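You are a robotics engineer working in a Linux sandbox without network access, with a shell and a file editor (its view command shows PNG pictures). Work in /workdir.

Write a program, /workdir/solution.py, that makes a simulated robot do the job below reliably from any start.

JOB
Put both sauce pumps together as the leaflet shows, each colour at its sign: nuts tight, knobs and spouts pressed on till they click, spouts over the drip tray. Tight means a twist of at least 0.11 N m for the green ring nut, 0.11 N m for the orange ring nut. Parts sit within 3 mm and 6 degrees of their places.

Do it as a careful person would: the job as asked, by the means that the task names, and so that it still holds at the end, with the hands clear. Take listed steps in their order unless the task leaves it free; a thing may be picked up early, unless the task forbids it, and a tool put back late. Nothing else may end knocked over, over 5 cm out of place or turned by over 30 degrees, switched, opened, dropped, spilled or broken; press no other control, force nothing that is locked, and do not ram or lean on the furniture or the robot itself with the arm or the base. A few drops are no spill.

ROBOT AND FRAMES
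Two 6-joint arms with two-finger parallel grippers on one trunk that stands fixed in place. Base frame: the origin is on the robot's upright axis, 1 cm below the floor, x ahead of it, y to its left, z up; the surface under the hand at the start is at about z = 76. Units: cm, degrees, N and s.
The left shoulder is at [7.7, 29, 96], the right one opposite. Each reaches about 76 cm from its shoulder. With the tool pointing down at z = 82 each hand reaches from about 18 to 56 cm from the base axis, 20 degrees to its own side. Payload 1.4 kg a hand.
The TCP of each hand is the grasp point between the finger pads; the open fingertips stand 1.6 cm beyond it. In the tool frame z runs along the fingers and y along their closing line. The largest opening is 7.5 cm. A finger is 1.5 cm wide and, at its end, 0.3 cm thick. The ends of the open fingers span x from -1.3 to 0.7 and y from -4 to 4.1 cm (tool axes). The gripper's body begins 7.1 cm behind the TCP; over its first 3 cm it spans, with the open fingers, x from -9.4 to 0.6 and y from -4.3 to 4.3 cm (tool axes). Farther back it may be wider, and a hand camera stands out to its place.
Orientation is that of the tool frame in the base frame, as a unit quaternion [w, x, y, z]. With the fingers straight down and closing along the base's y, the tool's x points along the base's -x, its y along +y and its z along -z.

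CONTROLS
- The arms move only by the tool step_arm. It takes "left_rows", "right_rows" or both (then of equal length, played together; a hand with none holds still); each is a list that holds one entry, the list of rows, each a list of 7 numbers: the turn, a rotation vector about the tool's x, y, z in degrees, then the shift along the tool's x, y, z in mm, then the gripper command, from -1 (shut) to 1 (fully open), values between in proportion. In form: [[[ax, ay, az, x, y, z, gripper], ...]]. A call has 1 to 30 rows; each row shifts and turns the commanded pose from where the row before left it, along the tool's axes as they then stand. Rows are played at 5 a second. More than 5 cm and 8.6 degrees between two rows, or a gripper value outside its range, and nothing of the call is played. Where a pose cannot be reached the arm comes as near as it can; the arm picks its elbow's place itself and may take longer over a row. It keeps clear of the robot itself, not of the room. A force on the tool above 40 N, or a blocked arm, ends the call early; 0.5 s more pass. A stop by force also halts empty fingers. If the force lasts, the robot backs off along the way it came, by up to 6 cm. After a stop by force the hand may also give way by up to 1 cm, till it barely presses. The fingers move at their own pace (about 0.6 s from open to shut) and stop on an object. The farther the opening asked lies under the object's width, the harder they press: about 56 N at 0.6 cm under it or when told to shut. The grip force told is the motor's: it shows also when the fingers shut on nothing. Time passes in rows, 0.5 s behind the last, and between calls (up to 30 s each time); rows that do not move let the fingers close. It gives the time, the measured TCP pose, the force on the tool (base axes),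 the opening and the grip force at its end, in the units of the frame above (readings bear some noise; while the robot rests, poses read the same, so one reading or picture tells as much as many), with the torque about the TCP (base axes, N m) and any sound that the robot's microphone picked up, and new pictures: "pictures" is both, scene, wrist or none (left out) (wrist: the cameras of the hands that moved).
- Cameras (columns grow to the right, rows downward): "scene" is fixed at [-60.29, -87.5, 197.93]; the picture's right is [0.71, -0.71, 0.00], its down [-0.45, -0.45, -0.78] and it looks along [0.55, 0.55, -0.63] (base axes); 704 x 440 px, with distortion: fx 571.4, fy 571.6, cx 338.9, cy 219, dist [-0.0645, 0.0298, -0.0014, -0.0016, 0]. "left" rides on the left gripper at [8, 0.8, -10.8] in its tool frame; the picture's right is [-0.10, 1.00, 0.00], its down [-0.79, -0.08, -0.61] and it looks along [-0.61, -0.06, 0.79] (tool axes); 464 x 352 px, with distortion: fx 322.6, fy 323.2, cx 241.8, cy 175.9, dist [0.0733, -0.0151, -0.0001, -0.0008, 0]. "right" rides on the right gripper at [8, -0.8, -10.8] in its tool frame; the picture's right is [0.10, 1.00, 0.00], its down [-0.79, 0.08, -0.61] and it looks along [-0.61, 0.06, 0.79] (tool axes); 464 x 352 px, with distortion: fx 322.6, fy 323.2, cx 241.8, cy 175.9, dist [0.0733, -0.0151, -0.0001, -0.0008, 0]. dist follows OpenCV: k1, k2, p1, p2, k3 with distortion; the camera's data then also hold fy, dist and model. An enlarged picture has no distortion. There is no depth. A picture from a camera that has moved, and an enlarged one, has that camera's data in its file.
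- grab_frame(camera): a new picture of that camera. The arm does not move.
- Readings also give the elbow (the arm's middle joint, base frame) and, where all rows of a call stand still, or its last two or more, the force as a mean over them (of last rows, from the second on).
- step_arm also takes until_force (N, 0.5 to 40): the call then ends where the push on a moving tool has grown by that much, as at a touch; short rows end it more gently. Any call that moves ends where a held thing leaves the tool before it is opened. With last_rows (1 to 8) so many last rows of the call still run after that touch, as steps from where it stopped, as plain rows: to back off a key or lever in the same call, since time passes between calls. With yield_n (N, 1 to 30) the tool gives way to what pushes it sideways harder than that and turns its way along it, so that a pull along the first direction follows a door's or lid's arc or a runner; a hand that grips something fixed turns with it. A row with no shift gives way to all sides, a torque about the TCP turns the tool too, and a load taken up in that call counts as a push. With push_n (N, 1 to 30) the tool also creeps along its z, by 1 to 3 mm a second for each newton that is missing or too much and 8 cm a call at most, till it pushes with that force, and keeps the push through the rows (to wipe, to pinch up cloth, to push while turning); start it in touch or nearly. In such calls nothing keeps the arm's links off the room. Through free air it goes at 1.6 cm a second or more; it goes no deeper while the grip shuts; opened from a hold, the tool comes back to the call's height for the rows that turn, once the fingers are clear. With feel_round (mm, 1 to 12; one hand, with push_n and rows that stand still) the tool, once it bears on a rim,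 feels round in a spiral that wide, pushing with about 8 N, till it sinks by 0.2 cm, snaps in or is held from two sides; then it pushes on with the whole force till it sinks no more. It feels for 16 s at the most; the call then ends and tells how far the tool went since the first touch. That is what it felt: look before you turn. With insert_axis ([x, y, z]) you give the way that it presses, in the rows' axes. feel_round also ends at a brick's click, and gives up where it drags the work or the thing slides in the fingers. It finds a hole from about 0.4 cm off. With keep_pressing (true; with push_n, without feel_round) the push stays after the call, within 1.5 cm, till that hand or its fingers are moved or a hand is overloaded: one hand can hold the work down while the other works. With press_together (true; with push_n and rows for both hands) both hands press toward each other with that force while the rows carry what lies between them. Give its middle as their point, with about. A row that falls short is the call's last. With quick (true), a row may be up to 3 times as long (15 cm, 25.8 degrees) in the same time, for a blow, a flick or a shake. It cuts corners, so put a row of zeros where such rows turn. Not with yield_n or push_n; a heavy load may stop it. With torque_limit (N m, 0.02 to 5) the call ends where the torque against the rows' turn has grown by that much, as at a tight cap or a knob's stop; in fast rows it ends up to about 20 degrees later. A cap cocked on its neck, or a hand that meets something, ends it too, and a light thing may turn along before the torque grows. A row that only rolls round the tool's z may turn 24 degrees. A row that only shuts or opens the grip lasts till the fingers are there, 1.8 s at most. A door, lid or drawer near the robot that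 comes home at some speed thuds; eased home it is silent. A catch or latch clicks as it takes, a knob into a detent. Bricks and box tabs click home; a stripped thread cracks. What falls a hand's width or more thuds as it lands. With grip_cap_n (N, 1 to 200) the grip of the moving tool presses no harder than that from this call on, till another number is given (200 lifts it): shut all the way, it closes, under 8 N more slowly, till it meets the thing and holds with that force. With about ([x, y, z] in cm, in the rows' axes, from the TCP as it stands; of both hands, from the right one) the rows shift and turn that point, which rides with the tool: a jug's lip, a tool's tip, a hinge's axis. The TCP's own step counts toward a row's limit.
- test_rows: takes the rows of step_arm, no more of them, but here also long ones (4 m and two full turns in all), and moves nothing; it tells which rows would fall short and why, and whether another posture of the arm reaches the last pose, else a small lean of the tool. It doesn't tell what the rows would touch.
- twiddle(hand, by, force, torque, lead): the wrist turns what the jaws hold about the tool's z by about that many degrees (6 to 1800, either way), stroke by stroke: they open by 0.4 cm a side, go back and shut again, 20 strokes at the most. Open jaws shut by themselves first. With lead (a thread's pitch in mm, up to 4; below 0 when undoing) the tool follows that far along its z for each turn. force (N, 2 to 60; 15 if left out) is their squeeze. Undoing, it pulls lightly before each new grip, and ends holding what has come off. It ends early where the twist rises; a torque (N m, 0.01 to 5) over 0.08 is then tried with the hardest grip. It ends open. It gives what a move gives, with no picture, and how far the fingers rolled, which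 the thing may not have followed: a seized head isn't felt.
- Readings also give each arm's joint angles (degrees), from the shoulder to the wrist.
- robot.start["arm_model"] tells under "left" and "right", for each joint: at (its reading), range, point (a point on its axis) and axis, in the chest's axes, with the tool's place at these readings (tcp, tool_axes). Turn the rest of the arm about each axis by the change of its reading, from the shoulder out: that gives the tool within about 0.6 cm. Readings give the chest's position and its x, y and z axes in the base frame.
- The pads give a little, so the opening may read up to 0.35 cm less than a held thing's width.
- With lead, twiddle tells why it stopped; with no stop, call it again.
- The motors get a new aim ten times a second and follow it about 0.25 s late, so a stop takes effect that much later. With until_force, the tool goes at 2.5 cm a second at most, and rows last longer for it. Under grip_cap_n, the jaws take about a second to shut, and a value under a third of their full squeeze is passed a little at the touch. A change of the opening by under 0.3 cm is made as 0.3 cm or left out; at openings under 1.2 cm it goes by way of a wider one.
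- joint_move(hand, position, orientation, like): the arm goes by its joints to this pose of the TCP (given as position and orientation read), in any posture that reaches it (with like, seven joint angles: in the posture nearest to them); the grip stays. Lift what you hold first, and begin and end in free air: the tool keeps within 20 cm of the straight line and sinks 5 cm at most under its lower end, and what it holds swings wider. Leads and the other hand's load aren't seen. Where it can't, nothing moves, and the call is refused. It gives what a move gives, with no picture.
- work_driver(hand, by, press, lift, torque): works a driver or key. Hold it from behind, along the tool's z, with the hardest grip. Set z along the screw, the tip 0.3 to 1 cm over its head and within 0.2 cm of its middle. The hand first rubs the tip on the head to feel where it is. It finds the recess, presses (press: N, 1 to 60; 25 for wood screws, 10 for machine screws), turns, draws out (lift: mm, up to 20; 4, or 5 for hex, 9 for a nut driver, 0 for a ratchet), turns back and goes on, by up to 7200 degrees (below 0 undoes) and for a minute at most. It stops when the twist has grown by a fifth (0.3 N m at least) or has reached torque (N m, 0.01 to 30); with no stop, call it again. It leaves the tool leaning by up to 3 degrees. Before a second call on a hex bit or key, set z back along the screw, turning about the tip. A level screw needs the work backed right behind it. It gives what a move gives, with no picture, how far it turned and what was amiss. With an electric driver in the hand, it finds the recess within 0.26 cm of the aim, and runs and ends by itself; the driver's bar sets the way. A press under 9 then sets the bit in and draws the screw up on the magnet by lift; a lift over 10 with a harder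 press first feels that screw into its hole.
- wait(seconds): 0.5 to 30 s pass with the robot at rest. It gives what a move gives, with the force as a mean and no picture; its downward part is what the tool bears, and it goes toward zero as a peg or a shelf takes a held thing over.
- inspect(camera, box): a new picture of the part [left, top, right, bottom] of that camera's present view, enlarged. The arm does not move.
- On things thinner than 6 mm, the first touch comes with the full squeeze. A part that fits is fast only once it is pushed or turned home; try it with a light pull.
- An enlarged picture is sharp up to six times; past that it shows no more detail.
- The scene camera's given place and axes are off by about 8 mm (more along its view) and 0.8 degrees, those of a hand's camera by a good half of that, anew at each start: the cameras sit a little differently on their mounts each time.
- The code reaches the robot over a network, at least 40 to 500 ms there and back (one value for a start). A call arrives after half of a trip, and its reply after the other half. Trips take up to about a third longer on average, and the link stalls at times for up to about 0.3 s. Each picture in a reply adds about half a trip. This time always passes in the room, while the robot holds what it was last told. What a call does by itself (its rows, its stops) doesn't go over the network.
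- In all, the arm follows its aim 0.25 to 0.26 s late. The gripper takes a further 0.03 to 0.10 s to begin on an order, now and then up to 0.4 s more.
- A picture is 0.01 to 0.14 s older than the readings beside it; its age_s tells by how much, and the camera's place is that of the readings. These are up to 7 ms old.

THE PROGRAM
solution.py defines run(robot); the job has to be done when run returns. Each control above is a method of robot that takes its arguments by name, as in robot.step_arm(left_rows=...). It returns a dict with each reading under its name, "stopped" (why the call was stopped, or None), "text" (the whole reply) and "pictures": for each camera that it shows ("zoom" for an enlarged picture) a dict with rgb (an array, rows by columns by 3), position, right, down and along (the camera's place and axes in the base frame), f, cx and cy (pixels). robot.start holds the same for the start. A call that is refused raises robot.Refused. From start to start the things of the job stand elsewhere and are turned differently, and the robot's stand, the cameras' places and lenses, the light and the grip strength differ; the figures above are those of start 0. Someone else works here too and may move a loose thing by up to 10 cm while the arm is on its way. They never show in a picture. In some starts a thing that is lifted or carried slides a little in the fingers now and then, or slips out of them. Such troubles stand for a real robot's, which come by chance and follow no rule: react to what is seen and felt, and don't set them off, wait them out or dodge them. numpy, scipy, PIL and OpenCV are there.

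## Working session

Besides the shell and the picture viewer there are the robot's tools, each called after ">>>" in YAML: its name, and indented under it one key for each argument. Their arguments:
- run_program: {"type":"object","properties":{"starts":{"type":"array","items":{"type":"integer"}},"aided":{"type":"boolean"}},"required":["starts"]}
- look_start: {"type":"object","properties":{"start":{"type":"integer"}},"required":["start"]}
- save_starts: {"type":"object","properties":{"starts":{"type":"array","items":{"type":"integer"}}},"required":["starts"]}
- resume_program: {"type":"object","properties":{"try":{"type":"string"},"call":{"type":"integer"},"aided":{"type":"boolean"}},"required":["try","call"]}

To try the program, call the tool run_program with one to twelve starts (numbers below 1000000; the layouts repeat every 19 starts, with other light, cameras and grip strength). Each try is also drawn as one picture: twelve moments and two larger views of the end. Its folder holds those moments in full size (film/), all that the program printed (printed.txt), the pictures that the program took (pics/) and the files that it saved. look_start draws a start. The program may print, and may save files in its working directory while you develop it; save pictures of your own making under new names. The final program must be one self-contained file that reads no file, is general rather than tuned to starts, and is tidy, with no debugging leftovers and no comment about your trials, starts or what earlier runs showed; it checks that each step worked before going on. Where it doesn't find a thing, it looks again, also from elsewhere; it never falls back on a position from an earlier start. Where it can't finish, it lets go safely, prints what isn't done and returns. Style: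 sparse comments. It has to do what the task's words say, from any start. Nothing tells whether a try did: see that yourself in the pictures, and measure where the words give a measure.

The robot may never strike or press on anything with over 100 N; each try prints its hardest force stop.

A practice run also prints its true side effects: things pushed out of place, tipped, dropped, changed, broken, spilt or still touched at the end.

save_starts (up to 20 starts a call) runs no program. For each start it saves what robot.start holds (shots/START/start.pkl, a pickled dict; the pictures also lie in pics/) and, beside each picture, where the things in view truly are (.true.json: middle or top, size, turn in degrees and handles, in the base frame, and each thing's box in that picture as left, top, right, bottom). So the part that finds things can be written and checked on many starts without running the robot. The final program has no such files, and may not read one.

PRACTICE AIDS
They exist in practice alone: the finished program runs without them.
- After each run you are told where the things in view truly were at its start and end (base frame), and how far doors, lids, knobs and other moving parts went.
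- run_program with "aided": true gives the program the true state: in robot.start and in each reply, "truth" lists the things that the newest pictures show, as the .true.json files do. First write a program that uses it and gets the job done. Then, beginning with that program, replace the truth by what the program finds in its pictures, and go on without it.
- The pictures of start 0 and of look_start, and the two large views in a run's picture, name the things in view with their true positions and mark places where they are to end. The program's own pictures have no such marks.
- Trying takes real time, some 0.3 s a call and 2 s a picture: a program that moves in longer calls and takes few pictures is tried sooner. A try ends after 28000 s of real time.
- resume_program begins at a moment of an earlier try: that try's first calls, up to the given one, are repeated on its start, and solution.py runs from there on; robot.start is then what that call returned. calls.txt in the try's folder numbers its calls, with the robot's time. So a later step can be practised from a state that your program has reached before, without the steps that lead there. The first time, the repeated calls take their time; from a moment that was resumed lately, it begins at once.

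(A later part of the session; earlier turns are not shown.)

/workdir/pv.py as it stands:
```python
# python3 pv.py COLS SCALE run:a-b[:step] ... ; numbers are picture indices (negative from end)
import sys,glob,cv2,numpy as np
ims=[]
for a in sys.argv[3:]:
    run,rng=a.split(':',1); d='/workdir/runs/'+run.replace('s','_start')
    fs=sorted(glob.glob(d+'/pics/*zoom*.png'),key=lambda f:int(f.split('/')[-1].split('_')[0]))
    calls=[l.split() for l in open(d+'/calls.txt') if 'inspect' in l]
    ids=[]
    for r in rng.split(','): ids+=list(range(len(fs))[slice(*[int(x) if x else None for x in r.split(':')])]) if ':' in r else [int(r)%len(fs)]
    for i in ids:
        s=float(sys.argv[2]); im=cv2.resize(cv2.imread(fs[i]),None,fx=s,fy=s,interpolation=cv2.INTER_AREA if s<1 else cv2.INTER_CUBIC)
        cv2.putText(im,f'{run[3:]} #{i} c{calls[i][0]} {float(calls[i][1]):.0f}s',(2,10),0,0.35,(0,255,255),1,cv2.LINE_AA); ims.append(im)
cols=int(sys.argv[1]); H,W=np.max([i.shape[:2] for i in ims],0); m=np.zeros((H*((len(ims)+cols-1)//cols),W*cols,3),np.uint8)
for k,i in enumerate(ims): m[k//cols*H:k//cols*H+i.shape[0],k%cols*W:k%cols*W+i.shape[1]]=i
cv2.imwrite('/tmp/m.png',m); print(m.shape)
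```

View /tmp/nut93.png

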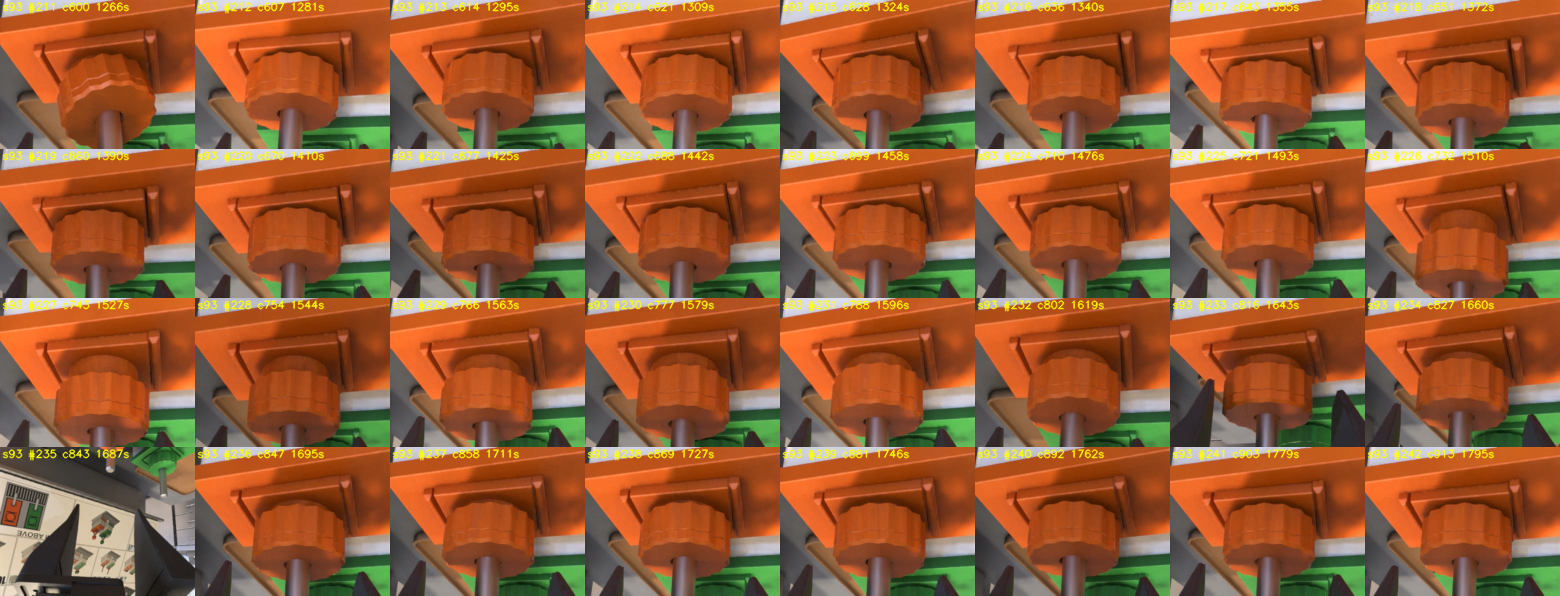

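```bash
cd /workdir && sed -n 640,745p runs/064_start93/calls.txt | awk '{printf "%s@%s:%s  ", $1,$2,substr($4,1,4)}' | fold -w 200; echo; cat > solution.py <<'E'
def run(robot):
    r = robot.start
    print(r["text"])
    print([t for t in r.get("truth", []) if "orange ring" in t["name"] or "orange pump barrel" in t["name"]])
    r = robot.grab_frame(camera="right")
    print([t for t in r.get("truth", []) if "orange ring" in t["name"] or "orange pump barrel" in t["name"]])
    raise SystemError("probe only")
E
python3 pv.py 4 0.8 064s93:211,212,218,222,225,226,227,242 && cp /tmp/m.png /tmp/nut93b.png
```

```text
640@1349.5:step  641@1350.9:step  642@1354.6:step  643@1354.9:insp  644@1357.5:step  645@1359.6:step  646@1362.3:step  647@1365.0:step  648@1365.9:step  649@1367.8:step  650@1371.3:step  651@1371.5:in
sp  652@1374.0:step  653@1376.0:step  654@1378.4:step  655@1381.1:step  656@1384.0:step  657@1384.9:step  658@1386.3:step  659@1389.8:step  660@1390.0:insp  661@1392.6:step  662@1394.7:step  663@1397.
0:step  664@1399.1:step  665@1401.8:step  666@1404.5:step  667@1405.3:step  668@1406.8:step  669@1410.3:step  670@1410.5:insp  671@1412.9:step  672@1415.8:step  673@1418.7:step  674@1419.7:step  675@1
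421.1:step  676@1424.6:step  677@1424.8:insp  678@1427.2:step  679@1429.9:step  680@1431.2:step  681@1432.3:step  682@1433.4:step  683@1434.4:step  684@1435.5:step  685@1436.6:step  686@1438.1:step  6
87@1441.6:step  688@1441.8:insp  689@1444.2:step  690@1446.9:step  691@1448.0:step  692@1449.1:step  693@1450.2:step  694@1451.3:step  695@1452.3:step  696@1453.2:step  697@1454.7:step  698@1458.2:ste
p  699@1458.5:insp  700@1460.9:step  701@1463.6:step  702@1464.9:step  703@1466.0:step  704@1467.1:step  705@1468.1:step  706@1469.4:step  707@1470.5:step  708@1472.0:step  709@1475.5:step  710@1475.7
:insp  711@1478.2:step  712@1480.8:step  713@1482.1:step  714@1483.2:step  715@1484.3:step  716@1485.4:step  717@1486.5:step  718@1487.4:step  719@1488.9:step  720@1492.4:step  721@1492.6:insp  722@14
95.1:step  723@1497.8:step  724@1498.9:step  725@1500.0:step  726@1501.1:step  727@1502.2:step  728@1503.3:step  729@1504.2:step  730@1506.1:step  731@1509.5:step  732@1509.7:insp  733@1512.2:step  73
4@1515.1:step  735@1516.3:step  736@1517.4:step  737@1518.5:step  738@1519.6:step  739@1520.7:step  740@1521.6:step  741@1523.5:step  742@1527.0:step  743@1527.2:insp  744@1529.6:step  745@1532.3:step
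  
(566, 1484, 3)
```

View /tmp/nut93b.png

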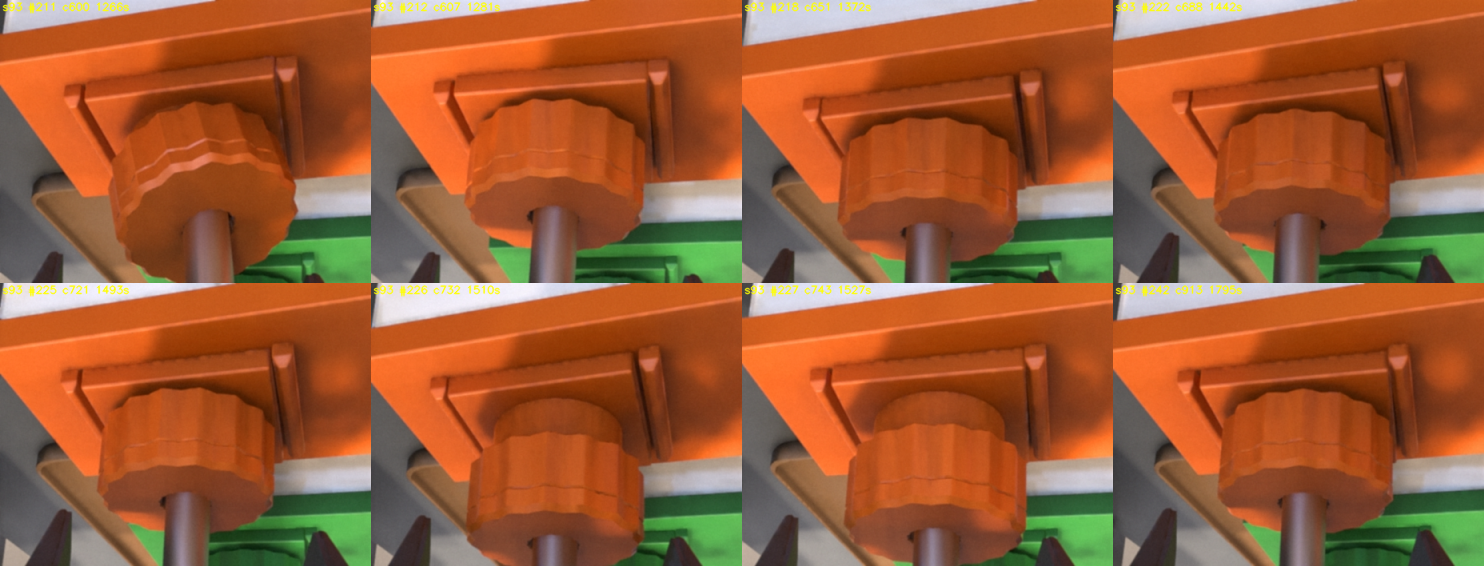

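```bash
cd /workdir && sed -n 580,612p runs/064_start93/calls.txt | awk '{printf "%s@%s:%s  ", $1,$2,substr($4,1,4)}' | fold -w 200; echo; python3 pv.py 4 0.8 064s93:204,205,207,208,209,210,193,194 && cp /tmp/m.png /tmp/nut93c.png; cat src/g_parts.py
```

```text
580@1224.3:insp  581@1227.2:step  582@1229.7:step  583@1231.6:step  584@1237.3:step  585@1238.4:step  586@1242.1:step  587@1242.3:insp  588@1242.9:insp  589@1243.2:insp  590@1246.9:step  591@1250.2:st
ep  592@1250.3:insp  593@1250.7:insp  594@1253.6:step  595@1256.7:step  596@1258.2:step  597@1261.9:step  598@1263.5:step  599@1266.2:step  600@1266.4:insp  601@1269.2:step  602@1271.9:step  603@1274.
8:step  604@1275.7:step  605@1277.1:step  606@1280.7:step  607@1280.8:insp  608@1283.3:step  609@1286.1:step  610@1289.0:step  611@1290.0:step  612@1291.5:step  
(566, 1484, 3)


# ---------------------------------------------------------------- the parts

@dataclasses.dataclass
class Grip:
    """Where the finger pads can take a part."""
    z: float
    width: float
    x: float = 0.0
    every: int = 15        # degrees between the sides from which they can come
    penalty: float = 0.0


@dataclasses.dataclass
class Kind:
    name: str
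    shape: object
    spot: tuple            # where to look for it first on the left tray
    grips: list
    period: int            # degrees after which it looks the same; 0 if round
    mouth: tuple           # the part, and the point of it, that it meets first
    seat: tuple            # the part, and the point of it, where its foot ends up
    loose: tuple = (0.03, 0.03, 0.3, 1.5)    # its play in the seat
    recess: float = 0.0    # how far above its foot it meets the mouth
    release: float = 0.0   # height above the seat at which it is let go
    accuracy: float = 0.08
    squeeze: float = 30.0
    fixing: str = "rests"
    wobble: float = 0.3    # degrees by which it may lean as it stands
    wiggle: float = 0.0    # degrees by which it is twisted out of a snug holder


JAR_GRIPS = [Grip(6.6, 5.6, x, 180) for x in (-4.2, -2.5, 2.5, 4.2)]
LID_GRIPS = [Grip(1.5, 5.8, x, 180) for x in (-4, -2.4, -0.8, 0.8, 2.4, 4)] + [Grip(2.6, 2.36, SOCKET_X, penalty=25)]
BALL_GRIPS = [Grip(1.22, 1.6), Grip(1.38, 1.6, penalty=15), Grip(1.52, 1.6, penalty=30)]
KINDS = [
    Kind("jar", jar_shape, (12, -4.8), JAR_GRIPS, 180, ("pocket", 0, 4.6), ("pocket", 0, 0.85),
         loose=(0.13, 0.03, 0.2, 1)),
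    Kind("lid", lid_shape, (12, 5.7), LID_GRIPS, 360, ("jar", 0, 8.5), ("jar", 0, 7.78),
         loose=(0.12, 0.03, 0.2, 1)),
    Kind("barrel", barrel_shape, (0, -6.8), [Grip(9.4, 3.0)], 90, ("lid", HOLE_X, 1.5), ("lid", HOLE_X, -6.35)),
    Kind("ball", ball_shape, (-9, -7.3), BALL_GRIPS, 0, ("barrel", 0, 9.7), ("barrel", 0, 0.6),
         release=9.45, accuracy=0.15, squeeze=15, fixing="sinks"),
    Kind("spring", spring_shape, (-9, -1.8), [Grip(3.3, 2.2)], 0, ("barrel", 0, 9.7), ("barrel", 0, 2.3),
         release=5.5, fixing="sinks"),
    Kind("piston", piston_shape, (0, 0), [Grip(6.6, 1.0)], 0, ("barrel", 0, 9.7), ("barrel", 0, 6.35),
         loose=(0.05, 0.1, 5, 1), release=0.2),
    Kind("nut", nut_shape, (-9, 9.7), [Grip(1.25, 3.95)], 0, ("piston", 0, 8.5), ("barrel", 0, 8.53),
         recess=1.3, release=0.95, fixing="screws"),
    Kind("collar", collar_shape, (-9, 3.7), [Grip(1.25, 2.2)], 0, ("piston", 0, 8.5), ("nut", 0, 1.7),
         loose=(0.07, 0.03, 0.3, 1), release=0.1),
    Kind("knob", knob_shape, (-3.5, 5.2), [Grip(1.3, 3.4)], 0, ("piston", 0, 8.5), ("piston", 0, 7.3),
         release=0.4, squeeze=55, fixing="clicks"),
    Kind("spout", spout_shape, (2.5, 10.4), [Grip(4.4, 1.16, every=180)], 360, ("lid", SOCKET_X, 2.8), ("lid", SOCKET_X, 1.5),
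         loose=(0.03, 0.03, 0.5, 3), release=0.4, squeeze=55, fixing="clicks", wobble=1.6, wiggle=14),
]

# how a part may lie or lean after a fall, and where it can be taken as it lies
FALLEN = {
    "barrel": ([turn(Y, 86.2), turn(Y, 17), turn(Y, 17) @ turn(Z, 45), turn(Y, 60)], [Grip(z, 3.0) for z in (9.3, 6, 4, 1.5)]),
    "spring": ([turn(Y, 90)], [Grip(3.1, 2.2), Grip(1.5, 2.2)]),
    "piston": ([turn(Y, tilt) for tilt in (95, 18, 42, 68)], [Grip(6.4, 1), Grip(7.7, 1, penalty=9), Grip(4.2, 1), Grip(0.7, 2.24)]),
    "collar": ([turn(Y, 90)], [Grip(1.1, 2.2)]),
    "spout": ([turn(X, 90), turn(X, -90)], [Grip(2.9, 1.16), Grip(3.6, 1.16)]),
}


class Part(Frame):
    def __init__(self, pump, kind):
        spot = shift(kind.spot[0], pump.arm.side * kind.spot[1])
        super().__init__(pump.arm.world, f"{pump.name} {kind.name}", pump.tray, spot, play(0.15, 0.02, kind.wobble, 1.5),
                         kind.shape(pump.colour))
        self.pump, self.kind, self.arm = pump, kind, pump.arm
        self.height, self.spin, self.home = self.shape.cloud[:, 2].max(), 0, shift(kind.seat[1], 0, kind.seat[2])
        self.origin, self.grasp, self.width, self.spare, self.higher = self.pose(), np.eye(4), kind.grips[0].width, 1.6, 0.0
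        self.lost, self.faint, self.fast, self.done = kind.name == "ball", False, False, False
        self.attempts, self.doubts, self.vain_searches, self.vain_grasps, self.turned, self.resisted = 0, 0, 0, [], 0, False
        falls, self.side_grips = FALLEN.get(kind.name, ((), ()))
        self.falls = [self.resting(R) for R in falls]

    def resting(self, R):
        points = apply(R, self.shape.cloud)
        return shift(*-(points.min(0) + points.max(0))[:2] / 2, -points[:, 2].min()) @ R

    def set_down(self, T):
        unsteady = tilt_of(T) > 8 or T[2, 3] > self.world.table.T[2, 3] + 4
        sigma = play(0.3, 0.3, 7, 5) if unsteady else play(0.3, 0.1, self.kind.wobble, 5)
        self.put(self.world.table, inv(self.world.table.T) @ T, sigma, pose(self.shape.cloud.mean(0), T[:3, :3].T))
        self.lost = False

    def doubt_depth(self, to_eye, share):
        """One view tells little of how high a fallen part lies, except that it is above the floor."""
        if tilt_of(self.pose()) > 8:
            sunk = (self.world.floor(self.points()[:, :2]) - self.points())[:, 2].max()
            self.T = pose(to_eye / to_eye[2] * np.clip(sunk, 0, 0.6)) @ self.T
            self.loosen(share * play(0.12, 0.25, 4, 2), pose(self.shape.cloud.mean(0), self.pose()[:3, :3].T))

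    def lose(self, T):
        self.set_down(T)
        self.lost = True

    def hopeless(self):
        return self.attempts > 11 or self.vain_searches > 3

    def held(self):
        return self.parent is self.arm.tool

    def gripped(self):
        return -0.55 < self.arm.width - self.width < 0.17

    def depth(self):
        return self.mouth()[2] - self.seat()[2, 3]

    def points(self):
        return apply(self.pose(), self.shape.cloud)

    def hidden(self, T):
        others = [thing for thing in self.world.things() if thing is not self and not thing.rests_on(self.arm.tool)]
        points = self.points()
        return not self.arm.overlooks(T, points[points[:, 2] > points[:, 2].max() - 2].mean(0), others)

    def base(self):
        return self.pump.parts[self.kind.seat[0]]

    def seat(self):
        return self.base().pose() @ self.home

    def settle_in(self):
        """From now on the part belongs to its seat and no longer to the hand."""
        kind = self.kind
        rise = kind.release if kind.fixing in ("screws", "clicks") and not self.fast else 0
        askew = wrap(self.spin, kind.period) if kind.period else 0
        self.grasp, self.spin, self.fast = turn(Z, self.spin) @ inv(self.T), 0, self.fast or kind.fixing == "screws"
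        self.put(self.base(), self.home @ shift(z=rise) @ turn(Z, askew), play(*kind.loose))

    def hand(self, angle, rise):
        return self.seat() @ shift(z=rise) @ turn(Z, angle) @ self.grasp

    def rattle(self):
        self.T = nudged(self.home, 0.6 * between(self.home, self.T))
        self.world.fade(self.at, 0.6, 0.8 * play(*self.kind.loose))

    def rise(self):
        return apply(inv(self.seat()), self.pose()[:3, 3])[2]

    def on_way(self, height):
        """Straight over the mouth till it has entered, then toward the seat."""
        x, y, depth = apply(inv(self.seat()), self.mouth())
        share = np.clip(height / max(depth - self.kind.recess - 0.6, 0.3), 0, 1)
        return self.seat() @ shift(x * share, y * share, height) @ turn(Z, self.spin)

    def miss(self):
        return norm(self.pose()[:3, 3] - self.on_way(self.rise())[:3, 3])

    def skew(self):
        return abs(yaw_of(inv(self.on_way(0)) @ self.pose())) * bool(self.kind.period)

    def mouth(self):
        name, x, z = self.kind.mouth
        return apply(self.pump.parts[name].pose(), (x, 0, z))


class Pump:
    def __init__(self, name, colour, arm, layout, station):
        self.name, self.colour, self.arm = name, colour, arm
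        self.place = shift(-2.5, 22.5 * arm.side, 0.5)
        self.tray = Frame(arm.world, name + " tray", layout, self.place, play(2, 0.02, 0.05, 4), tray_shape(arm.side))
        self.tray.lost = True
        self.parts = {kind.name: Part(self, kind) for kind in KINDS}
        self.parts["pocket"] = Frame(arm.world, name + " pocket", station, shift(POCKET_X, POCKET_Y * arm.side), play())
```

View /tmp/nut93c.png

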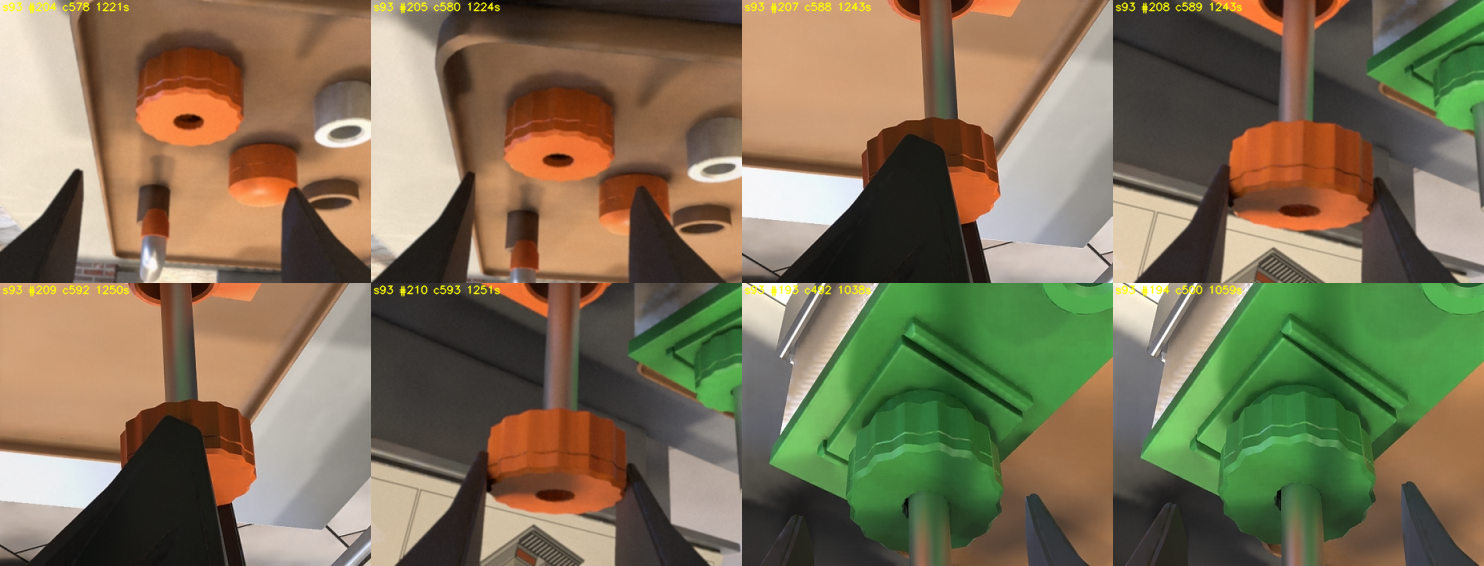

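>>> resume_program:
  try: "064_start93"
  call: 593
  aided: true

```text
start 93: the program crashed; ended at 1251 s after 1 calls; force stops 0; side effects: pumps nut andalouse is still touched; picture: runs/065_start93/film.png
truly, at the start (base frame, cm): sauce station middle [45.7, 7.3, 77.5], turned -84.0 degrees; sauce jar middle [56.5, 25.7, 79.9], turned -60.0 degrees; green jar lid middle [53.0, 37.2, 77.1], turned -83.0 degrees; green pump barrel middle [42.7, 23.3, 80.5], turned -83.0 degrees; valve ball middle [32.5, 19.6, 76.5], turned -30.0 degrees; pump spring middle [33.1, 27.1, 77.7], turned -83.0 degrees; green piston middle [41.8, 30.0, 79.9], turned -83.0 degrees; portion collar middle [32.4, 32.6, 76.5], turned -83.0 degrees; sauce jar middle [58.0, -8.8, 79.9], turned 91.0 degrees; orange jar lid middle [58.0, -19.8, 77.1], turned -84.0 degrees; orange pump barrel middle [46.8, -5.7, 80.5], turned -84.0 degrees; valve ball middle [34.8, -11.2, 76.5], turned -87.0 degrees; pump spring middle [36.4, -14.4, 77.7], turned -84.0 degrees; orange piston middle [45.5, -15.3, 79.9], turned -84.0 degrees; portion collar middle [36.9, -19.9, 76.5], turned -84.0 degrees; green ring nut middle [31.7, 38.5, 76.5], turned -83.0 degrees
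truly, at the end (base frame, cm): sauce station middle [45.7, 7.3, 77.5], turned -84.0 degrees; sauce jar middle [48.6, 12.4, 80.2], turned -85.0 degrees; green jar lid middle [48.6, 12.4, 85.2], turned -86.0 degrees; green pump barrel middle [50.8, 12.6, 82.3], turned -88.0 degrees; valve ball middle [50.8, 12.7, 78.8], turned -47.0 degrees; pump spring middle [50.8, 12.5, 81.8], turned -87.0 degrees; green piston middle [50.8, 12.6, 88.0], turned -118.0 degrees; portion collar middle [36.4, 24.4, 76.5], turned -81.0 degrees; sauce jar middle [49.7, 2.9, 80.2], turned 96.0 degrees; orange jar lid middle [49.7, 2.8, 85.2], turned -84.0 degrees; orange pump barrel middle [52.0, 3.1, 82.3], turned -84.0 degrees; orange piston middle [52.0, 3.2, 88.0], turned -69.0 degrees; green ring nut middle [50.8, 12.6, 86.8], turned -118.0 degrees; green pump knob middle [37.7, 34.8, 76.9], turned -83.0 degrees; green spout middle [40.4, 40.3, 78.9], turned -83.0 degrees; orange ring nut middle [52.1, 3.2, 93.7], turned -59.0 degrees
1.94 times; it has an f, cx and cy of its own
[{'name': 'orange pump barrel', 'centre': [52.0, 3.1, 82.3], 'size': [4.0, 4.0, 9.7], 'yaw': -84.0, 'tilt': 0, 'foot_top_z': [77.5, 87.2]}]
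[{'name': 'orange pump barrel', 'centre': [52.0, 3.1, 82.3], 'size': [4.0, 4.0, 9.7], 'yaw': -84.0, 'tilt': 0, 'foot_top_z': [77.5, 87.2]}]
Traceback (most recent call last):
  File "solution.py", line 7, in run
    raise SystemError("probe only")
SystemError: probe only
```

```bash
cd /workdir && cat > solution.py <<'E'
def run(robot):
    r = robot.start
    print([l for l in r["text"].split("\n") if not l.startswith(("left", "chest", "truth"))])
    for cam in ("right", "scene"):
        r = robot.grab_frame(camera=cam)
        print([t for t in r.get("truth", []) if "orange ring" in t["name"] or "orange pump barrel" in t["name"]])
    raise SystemExit("probe only")
E
```

```text
(no output)
```

>>> resume_program:
  try: "064_start93"
  call: 599
  aided: true

```text
start 93: the program crashed; ended at 1267 s after 2 calls; force stops 0; side effects: none; picture: runs/066_start93/film.png
truly, at the start (base frame, cm): sauce station middle [45.7, 7.3, 77.5], turned -84.0 degrees; sauce jar middle [56.5, 25.7, 79.9], turned -60.0 degrees; green jar lid middle [53.0, 37.2, 77.1], turned -83.0 degrees; green pump barrel middle [42.7, 23.3, 80.5], turned -83.0 degrees; valve ball middle [32.5, 19.6, 76.5], turned -30.0 degrees; pump spring middle [33.1, 27.1, 77.7], turned -83.0 degrees; green piston middle [41.8, 30.0, 79.9], turned -83.0 degrees; portion collar middle [32.4, 32.6, 76.5], turned -83.0 degrees; sauce jar middle [58.0, -8.8, 79.9], turned 91.0 degrees; orange jar lid middle [58.0, -19.8, 77.1], turned -84.0 degrees; orange pump barrel middle [46.8, -5.7, 80.5], turned -84.0 degrees; valve ball middle [34.8, -11.2, 76.5], turned -87.0 degrees; pump spring middle [36.4, -14.4, 77.7], turned -84.0 degrees; orange piston middle [45.5, -15.3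, 79.9], turned -84.0 degrees; portion collar middle [36.9, -19.9, 76.5], turned -84.0 degrees; green ring nut middle [31.7, 38.5, 76.5], turned -83.0 degrees
truly, at the end (base frame, cm): sauce station middle [45.7, 7.3, 77.5], turned -84.0 degrees; sauce jar middle [48.6, 12.4, 80.2], turned -85.0 degrees; green jar lid middle [48.6, 12.4, 85.2], turned -86.0 degrees; green pump barrel middle [50.8, 12.6, 82.3], turned -88.0 degrees; green piston middle [50.8, 12.6, 88.0], turned -118.0 degrees; portion collar middle [36.4, 24.4, 76.5], turned -81.0 degrees; sauce jar middle [49.6, 2.8, 80.2], turned 96.0 degrees; orange jar lid middle [49.6, 2.8, 85.2], turned -85.0 degrees; orange pump barrel middle [51.7, 2.9, 82.3], turned -84.0 degrees; orange piston middle [51.4, 2.6, 88.1], turned -71.0 degrees; portion collar middle [36.9, -19.9, 76.5], turned -84.0 degrees; green ring nut middle [50.8, 12.6, 86.8], turned -118.0 degrees; green pump knob middle [37.7, 34.8, 76.9], turned -83.0 degrees; green spout middle [40.4, 40.3, 78.9], turned -83.0 degrees; orange ring nut middle [51.5, 2.7, 87.4], turned -42.0 degrees; orange pump knob middle [42.5, -20.8, 76.9], turned -84.0 degrees
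['time_s: 1266.2', 'right_position: [51.86, 3.2, 91.03]', 'right_orientation: [0.265, -0.599, 0.733, 0.182]', 'right_wrist_force: [-2.1, -1.7, -1.2]', 'right_mean force: [-3.01, -1.28, -0.71]', 'right_wrist_torque: [0.0, -0.02, -0.01]', 'right_gripper_width: 5.4', 'right_finger_force: 0.1', 'right_joint angles: [31.7, 50.6, 0.0, 51.8, 47.9, 65.9, -40.4]', 'right_elbow: [25.09, -18.2, 112.7]', "right joints allow a turn about the tool's z of: [160.0, -70.0]"]
[{'name': 'orange pump barrel', 'centre': [51.7, 2.9, 82.3], 'size': [4.0, 4.0, 9.7], 'yaw': -84.0, 'tilt': 0, 'foot_top_z': [77.5, 87.2]}, {'name': 'orange ring nut', 'centre': [51.5, 2.7, 87.4], 'size': [4.0, 4.0, 1.7], 'yaw': -42.0, 'tilt': 21, 'foot_top_z': [85.9, 89.0]}]
[{'name': 'orange pump barrel', 'centre': [51.7, 2.9, 82.3], 'size': [4.0, 4.0, 9.7], 'yaw': -84.0, 'tilt': 0, 'foot_top_z': [77.5, 87.2]}, {'name': 'orange ring nut', 'centre': [51.5, 2.7, 87.4], 'size': [4.0, 4.0, 1.7], 'yaw': -42.0, 'tilt': 21, 'foot_top_z': [85.9, 89.0]}]
probe only
```

```bash
cd /workdir && cat > solution.py <<'E'
def run(robot):
    r = robot.start
    print([l for l in r["text"].split("\n") if not l.startswith(("left", "chest", "truth", "right_j", "right j", "right_e"))])
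    r = robot.grab_frame(camera="right")
    print([t for t in r.get("truth", []) if "orange ring" in t["name"] or "orange pump barrel" in t["name"] or "orange piston" in t["name"]])
    raise SystemExit("probe only")
E
sed -n 900,926p runs/064_start93/calls.txt | awk '{printf "%s@%s:%s  ", $1,$2,substr($4,1,4)}'
```

```text
900@1773.8:step  901@1775.3:step  902@1778.6:step  903@1778.8:insp  904@1781.3:step  905@1783.4:step  906@1786.1:step  907@1787.2:step  908@1788.3:step  909@1789.9:step  910@1790.8:step  911@1792.3:step  912@1795.0:step  913@1795.2:insp  914@1797.7:step  915@1799.8:step  916@1802.0:step  917@1804.6:step  918@1806.2:step  919@1807.1:step  920@1808.6:step  921@1810.7:step  922@1812.0:step  923@1815.1:step  924@1815.3:insp  925@1815.6:insp  926@1821.5:step  
```

>>> resume_program:
  try: "064_start93"
  call: 595
  aided: true

```text
start 93: the program crashed; ended at 1257 s after 1 calls; force stops 0; side effects: pumps nut andalouse is still touched; picture: runs/067_start93/film.png
truly, at the start (base frame, cm): sauce station middle [45.7, 7.3, 77.5], turned -84.0 degrees; sauce jar middle [56.5, 25.7, 79.9], turned -60.0 degrees; green jar lid middle [53.0, 37.2, 77.1], turned -83.0 degrees; green pump barrel middle [42.7, 23.3, 80.5], turned -83.0 degrees; valve ball middle [32.5, 19.6, 76.5], turned -30.0 degrees; pump spring middle [33.1, 27.1, 77.7], turned -83.0 degrees; green piston middle [41.8, 30.0, 79.9], turned -83.0 degrees; portion collar middle [32.4, 32.6, 76.5], turned -83.0 degrees; sauce jar middle [58.0, -8.8, 79.9], turned 91.0 degrees; orange jar lid middle [58.0, -19.8, 77.1], turned -84.0 degrees; orange pump barrel middle [46.8, -5.7, 80.5], turned -84.0 degrees; valve ball middle [34.8, -11.2, 76.5], turned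 -87.0 degrees; pump spring middle [36.4, -14.4, 77.7], turned -84.0 degrees; orange piston middle [45.5, -15.3, 79.9], turned -84.0 degrees; portion collar middle [36.9, -19.9, 76.5], turned -84.0 degrees; green ring nut middle [31.7, 38.5, 76.5], turned -83.0 degrees
truly, at the end (base frame, cm): sauce station middle [45.7, 7.3, 77.5], turned -84.0 degrees; sauce jar middle [48.6, 12.4, 80.2], turned -85.0 degrees; green jar lid middle [48.6, 12.4, 85.2], turned -86.0 degrees; green pump barrel middle [50.8, 12.6, 82.3], turned -88.0 degrees; green piston middle [50.8, 12.6, 88.0], turned -118.0 degrees; portion collar middle [36.4, 24.4, 76.5], turned -81.0 degrees; sauce jar middle [49.7, 2.9, 80.2], turned 96.0 degrees; orange jar lid middle [49.7, 2.8, 85.2], turned -84.0 degrees; orange pump barrel middle [52.0, 3.1, 82.3], turned -84.0 degrees; orange piston middle [52.1, 3.4, 88.1], turned -68.0 degrees; portion collar middle [36.9, -19.9, 76.5], turned -84.0 degrees; green ring nut middle [50.8, 12.6, 86.8], turned -118.0 degrees; green pump knob middle [37.7, 34.8, 76.9], turned -83.0 degrees; green spout middle [40.4, 40.3, 78.9], turned -83.0 degrees; orange ring nut middle [52.1, 3.5, 88.0], turned -59.0 degrees; orange pump knob middle [42.5, -20.8, 76.9], turned -84.0 degrees
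['time_s: 1256.7', 'right_position: [51.58, 3.97, 90.13]', 'right_orientation: [0.314, -0.31, 0.892, 0.101]', 'right_wrist_force: [0.5, 0.2, 3.3]', 'right_wrist_torque: [-0.05, 0.04, -0.03]', 'right_gripper_width: 3.9', 'right_finger_force: 27.6']
[{'name': 'orange pump barrel', 'centre': [52.0, 3.1, 82.3], 'size': [4.0, 4.0, 9.7], 'yaw': -84.0, 'tilt': 0, 'foot_top_z': [77.5, 87.2]}, {'name': 'orange piston', 'centre': [52.1, 3.4, 88.1], 'size': [2.2, 2.2, 8.5], 'yaw': -68.0, 'tilt': 4, 'foot_top_z': [83.7, 92.4]}, {'name': 'orange ring nut', 'centre': [52.1, 3.5, 88.0], 'size': [4.0, 4.0, 1.7], 'yaw': -59.0, 'tilt': 0, 'foot_top_z': [87.2, 88.9]}]
probe only
```

>>> resume_program:
  try: "064_start93"
  call: 597
  aided: true

```text
start 93: the program crashed; ended at 1262 s after 1 calls; force stops 0; side effects: pumps nut andalouse is still touched; picture: runs/068_start93/film.png
truly, at the start (base frame, cm): sauce station middle [45.7, 7.3, 77.5], turned -84.0 degrees; sauce jar middle [56.5, 25.7, 79.9], turned -60.0 degrees; green jar lid middle [53.0, 37.2, 77.1], turned -83.0 degrees; green pump barrel middle [42.7, 23.3, 80.5], turned -83.0 degrees; valve ball middle [32.5, 19.6, 76.5], turned -30.0 degrees; pump spring middle [33.1, 27.1, 77.7], turned -83.0 degrees; green piston middle [41.8, 30.0, 79.9], turned -83.0 degrees; portion collar middle [32.4, 32.6, 76.5], turned -83.0 degrees; sauce jar middle [58.0, -8.8, 79.9], turned 91.0 degrees; orange jar lid middle [58.0, -19.8, 77.1], turned -84.0 degrees; orange pump barrel middle [46.8, -5.7, 80.5], turned -84.0 degrees; valve ball middle [34.8, -11.2, 76.5], turned -87.0 degrees; pump spring middle [36.4, -14.4, 77.7], turned -84.0 degrees; orange piston middle [45.5, -15.3, 79.9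], turned -84.0 degrees; portion collar middle [36.9, -19.9, 76.5], turned -84.0 degrees; green ring nut middle [31.7, 38.5, 76.5], turned -83.0 degrees
truly, at the end (base frame, cm): sauce station middle [45.7, 7.3, 77.5], turned -84.0 degrees; sauce jar middle [48.6, 12.4, 80.2], turned -85.0 degrees; green jar lid middle [48.6, 12.4, 85.2], turned -86.0 degrees; green pump barrel middle [50.8, 12.6, 82.3], turned -88.0 degrees; green piston middle [50.8, 12.6, 88.0], turned -118.0 degrees; portion collar middle [36.4, 24.4, 76.5], turned -81.0 degrees; sauce jar middle [49.7, 2.9, 80.2], turned 96.0 degrees; orange jar lid middle [49.7, 2.8, 85.2], turned -84.0 degrees; orange pump barrel middle [52.0, 3.1, 82.3], turned -84.0 degrees; orange piston middle [52.1, 3.5, 88.1], turned -68.0 degrees; portion collar middle [36.9, -19.9, 76.5], turned -84.0 degrees; green ring nut middle [50.8, 12.6, 86.8], turned -118.0 degrees; green pump knob middle [37.7, 34.8, 76.9], turned -83.0 degrees; green spout middle [40.4, 40.3, 78.9], turned -83.0 degrees; orange ring nut middle [52.1, 3.6, 88.0], turned -59.0 degrees; orange pump knob middle [42.5, -20.8, 76.9], turned -84.0 degrees
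['time_s: 1261.9', 'right_position: [51.64, 3.96, 90.05]', 'right_orientation: [0.314, -0.309, 0.892, 0.102]', 'right_wrist_force: [0.2, 0.2, 4.1]', 'right_wrist_torque: [-0.06, -0.02, -0.05]', 'right_gripper_width: 3.9', 'right_finger_force: 27.6']
[{'name': 'orange pump barrel', 'centre': [52.0, 3.1, 82.3], 'size': [4.0, 4.0, 9.7], 'yaw': -84.0, 'tilt': 0, 'foot_top_z': [77.5, 87.2]}, {'name': 'orange piston', 'centre': [52.1, 3.5, 88.1], 'size': [2.2, 2.2, 8.5], 'yaw': -68.0, 'tilt': 5, 'foot_top_z': [83.7, 92.5]}, {'name': 'orange ring nut', 'centre': [52.1, 3.6, 88.0], 'size': [4.0, 4.0, 1.7], 'yaw': -59.0, 'tilt': 0, 'foot_top_z': [87.2, 88.9]}]
probe only
```

>>> resume_program:
  try: "064_start93"
  call: 606
  aided: true

```text
start 93: the program crashed; ended at 1281 s after 1 calls; force stops 0; side effects: none; picture: runs/069_start93/film.png
truly, at the start (base frame, cm): sauce station middle [45.7, 7.3, 77.5], turned -84.0 degrees; sauce jar middle [56.5, 25.7, 79.9], turned -60.0 degrees; green jar lid middle [53.0, 37.2, 77.1], turned -83.0 degrees; green pump barrel middle [42.7, 23.3, 80.5], turned -83.0 degrees; valve ball middle [32.5, 19.6, 76.5], turned -30.0 degrees; pump spring middle [33.1, 27.1, 77.7], turned -83.0 degrees; green piston middle [41.8, 30.0, 79.9], turned -83.0 degrees; portion collar middle [32.4, 32.6, 76.5], turned -83.0 degrees; sauce jar middle [58.0, -8.8, 79.9], turned 91.0 degrees; orange jar lid middle [58.0, -19.8, 77.1], turned -84.0 degrees; orange pump barrel middle [46.8, -5.7, 80.5], turned -84.0 degrees; valve ball middle [34.8, -11.2, 76.5], turned -87.0 degrees; pump spring middle [36.4, -14.4, 77.7], turned -84.0 degrees; orange piston middle [45.5, -15.3, 79.9], turned -84.0 degrees; portion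 collar middle [36.9, -19.9, 76.5], turned -84.0 degrees; green ring nut middle [31.7, 38.5, 76.5], turned -83.0 degrees
truly, at the end (base frame, cm): sauce station middle [45.7, 7.3, 77.5], turned -84.0 degrees; sauce jar middle [48.6, 12.4, 80.2], turned -85.0 degrees; green jar lid middle [48.6, 12.4, 85.2], turned -86.0 degrees; green pump barrel middle [50.8, 12.6, 82.3], turned -88.0 degrees; green piston middle [50.8, 12.6, 88.0], turned -118.0 degrees; portion collar middle [36.4, 24.4, 76.5], turned -81.0 degrees; sauce jar middle [49.5, 2.8, 80.2], turned 96.0 degrees; orange jar lid middle [49.5, 2.8, 85.2], turned -85.0 degrees; orange pump barrel middle [51.7, 2.9, 82.3], turned -87.0 degrees; orange piston middle [51.7, 3.0, 88.0], turned -74.0 degrees; portion collar middle [36.9, -19.9, 76.5], turned -84.0 degrees; green ring nut middle [50.8, 12.6, 86.8], turned -118.0 degrees; green pump knob middle [37.7, 34.8, 76.9], turned -83.0 degrees; green spout middle [40.4, 40.3, 78.9], turned -83.0 degrees; orange ring nut middle [51.8, 2.9, 86.8], turned -115.0 degrees; orange pump knob middle [42.5, -20.8, 76.9], turned -84.0 degrees
['time_s: 1280.7', 'right_position: [51.48, 3.23, 90.98]', 'right_orientation: [0.268, -0.611, 0.723, 0.181]', 'right_wrist_force: [-2.3, -1.8, -1.3]', 'right_mean force: [-4.06, -1.84, -0.92]', 'right_wrist_torque: [0.0, -0.02, -0.02]', 'right_gripper_width: 5.4', 'right_finger_force: 0.1']
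[{'name': 'orange pump barrel', 'centre': [51.7, 2.9, 82.3], 'size': [4.0, 4.0, 9.7], 'yaw': -87.0, 'tilt': 0, 'foot_top_z': [77.5, 87.2]}, {'name': 'orange piston', 'centre': [51.7, 3.0, 88.0], 'size': [2.2, 2.2, 8.5], 'yaw': -74.0, 'tilt': 0, 'foot_top_z': [83.8, 92.3]}, {'name': 'orange ring nut', 'centre': [51.8, 2.9, 86.8], 'size': [4.0, 4.0, 1.7], 'yaw': -115.0, 'tilt': 0, 'foot_top_z': [86.0, 87.7]}]
probe only
```

>>> resume_program:
  try: "064_start93"
  call: 720
  aided: true

```text
start 93: the program crashed; ended at 1493 s after 1 calls; force stops 0; side effects: none; picture: runs/070_start93/film.png
truly, at the start (base frame, cm): sauce station middle [45.7, 7.3, 77.5], turned -84.0 degrees; sauce jar middle [56.5, 25.7, 79.9], turned -60.0 degrees; green jar lid middle [53.0, 37.2, 77.1], turned -83.0 degrees; green pump barrel middle [42.7, 23.3, 80.5], turned -83.0 degrees; valve ball middle [32.5, 19.6, 76.5], turned -30.0 degrees; pump spring middle [33.1, 27.1, 77.7], turned -83.0 degrees; green piston middle [41.8, 30.0, 79.9], turned -83.0 degrees; portion collar middle [32.4, 32.6, 76.5], turned -83.0 degrees; sauce jar middle [58.0, -8.8, 79.9], turned 91.0 degrees; orange jar lid middle [58.0, -19.8, 77.1], turned -84.0 degrees; orange pump barrel middle [46.8, -5.7, 80.5], turned -84.0 degrees; valve ball middle [34.8, -11.2, 76.5], turned -87.0 degrees; pump spring middle [36.4, -14.4, 77.7], turned -84.0 degrees; orange piston middle [45.5, -15.3, 79.9], turned -84.0 degrees; portion collar middle [36.9, -19.9, 76.5], turned -84.0 degrees; green ring nut middle [31.7, 38.5, 76.5], turned -83.0 degrees
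truly, at the end (base frame, cm): sauce station middle [45.7, 7.3, 77.5], turned -84.0 degrees; sauce jar middle [48.6, 12.4, 80.2], turned -85.0 degrees; green jar lid middle [48.6, 12.4, 85.2], turned -86.0 degrees; green pump barrel middle [50.8, 12.6, 82.3], turned -88.0 degrees; green piston middle [50.8, 12.6, 88.0], turned -118.0 degrees; portion collar middle [36.4, 24.4, 76.5], turned -81.0 degrees; sauce jar middle [49.7, 2.9, 80.2], turned 96.0 degrees; orange jar lid middle [49.6, 2.9, 85.2], turned -84.0 degrees; orange pump barrel middle [51.9, 3.2, 82.3], turned -85.0 degrees; orange piston middle [51.8, 3.2, 88.0], turned -72.0 degrees; portion collar middle [36.9, -19.9, 76.5], turned -84.0 degrees; green ring nut middle [50.8, 12.6, 86.8], turned -118.0 degrees; green pump knob middle [37.7, 34.8, 76.9], turned -83.0 degrees; green spout middle [40.4, 40.3, 78.9], turned -83.0 degrees; orange ring nut middle [51.9, 3.2, 86.8], turned -70.0 degrees; orange pump knob middle [42.5, -20.8, 76.9], turned -84.0 degrees
['time_s: 1492.4', 'right_position: [51.72, 3.42, 90.36]', 'right_orientation: [0.264, -0.6, 0.733, 0.18]', 'right_wrist_force: [-2.2, -1.8, -1.2]', 'right_mean force: [-3.2, -1.33, -0.67]', 'right_wrist_torque: [0.0, -0.02, -0.01]', 'right_gripper_width: 5.42', 'right_finger_force: 0.1']
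[{'name': 'orange pump barrel', 'centre': [51.9, 3.2, 82.3], 'size': [4.0, 4.0, 9.7], 'yaw': -85.0, 'tilt': 0, 'foot_top_z': [77.5, 87.2]}, {'name': 'orange piston', 'centre': [51.8, 3.2, 88.0], 'size': [2.2, 2.2, 8.5], 'yaw': -72.0, 'tilt': 0, 'foot_top_z': [83.8, 92.3]}, {'name': 'orange ring nut', 'centre': [51.9, 3.2, 86.8], 'size': [4.0, 4.0, 1.7], 'yaw': -70.0, 'tilt': 0, 'foot_top_z': [86.0, 87.7]}]
probe only
```

>>> resume_program:
  try: "064_start93"
  call: 918
  aided: true

```text
start 93: the program crashed; ended at 1807 s after 1 calls; force stops 0; side effects: pumps nut andalouse is still touched; picture: runs/071_start93/film.png
truly, at the start (base frame, cm): sauce station middle [45.7, 7.3, 77.5], turned -84.0 degrees; sauce jar middle [56.5, 25.7, 79.9], turned -60.0 degrees; green jar lid middle [53.0, 37.2, 77.1], turned -83.0 degrees; green pump barrel middle [42.7, 23.3, 80.5], turned -83.0 degrees; valve ball middle [32.5, 19.6, 76.5], turned -30.0 degrees; pump spring middle [33.1, 27.1, 77.7], turned -83.0 degrees; green piston middle [41.8, 30.0, 79.9], turned -83.0 degrees; portion collar middle [32.4, 32.6, 76.5], turned -83.0 degrees; sauce jar middle [58.0, -8.8, 79.9], turned 91.0 degrees; orange jar lid middle [58.0, -19.8, 77.1], turned -84.0 degrees; orange pump barrel middle [46.8, -5.7, 80.5], turned -84.0 degrees; valve ball middle [34.8, -11.2, 76.5], turned -87.0 degrees; pump spring middle [36.4, -14.4, 77.7], turned -84.0 degrees; orange piston middle [45.5, -15.3, 79.9], turned -84.0 degrees; portion collar middle [36.9, -19.9, 76.5], turned -84.0 degrees; green ring nut middle [31.7, 38.5, 76.5], turned -83.0 degrees
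truly, at the end (base frame, cm): sauce station middle [45.7, 7.3, 77.5], turned -84.0 degrees; sauce jar middle [48.6, 12.4, 80.2], turned -85.0 degrees; green jar lid middle [48.6, 12.4, 85.2], turned -86.0 degrees; green pump barrel middle [50.8, 12.6, 82.3], turned -88.0 degrees; green piston middle [50.8, 12.6, 88.0], turned -118.0 degrees; portion collar middle [36.4, 24.4, 76.5], turned -81.0 degrees; sauce jar middle [49.6, 2.9, 80.2], turned 95.0 degrees; orange jar lid middle [49.6, 2.9, 85.2], turned -86.0 degrees; orange pump barrel middle [51.8, 3.1, 82.4], turned -88.0 degrees; orange piston middle [51.7, 3.1, 88.1], turned -78.0 degrees; portion collar middle [36.9, -19.9, 76.5], turned -84.0 degrees; green ring nut middle [50.8, 12.6, 86.8], turned -118.0 degrees; green pump knob middle [37.7, 34.8, 76.9], turned -83.0 degrees; green spout middle [40.4, 40.3, 78.9], turned -83.0 degrees; orange ring nut middle [51.8, 3.1, 86.9], turned -153.0 degrees; orange pump knob middle [42.5, -20.8, 76.9], turned -84.0 degrees
['time_s: 1806.2', 'right_position: [51.77, 3.95, 88.93]', 'right_orientation: [0.3, -0.493, 0.804, 0.145]', 'right_wrist_force: [3.3, 0.9, 2.0]', 'right_wrist_torque: [0.03, 0.03, 0.42]', 'right_gripper_width: 3.9', 'right_finger_force: 24.0']
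[{'name': 'orange pump barrel', 'centre': [51.8, 3.1, 82.4], 'size': [4.0, 4.0, 9.7], 'yaw': -88.0, 'tilt': 0, 'foot_top_z': [77.5, 87.2]}, {'name': 'orange piston', 'centre': [51.7, 3.1, 88.1], 'size': [2.2, 2.2, 8.5], 'yaw': -78.0, 'tilt': 0, 'foot_top_z': [83.8, 92.3]}, {'name': 'orange ring nut', 'centre': [51.8, 3.1, 86.9], 'size': [4.0, 4.0, 1.7], 'yaw': -153.0, 'tilt': 0, 'foot_top_z': [86.0, 87.7]}]
probe only
```

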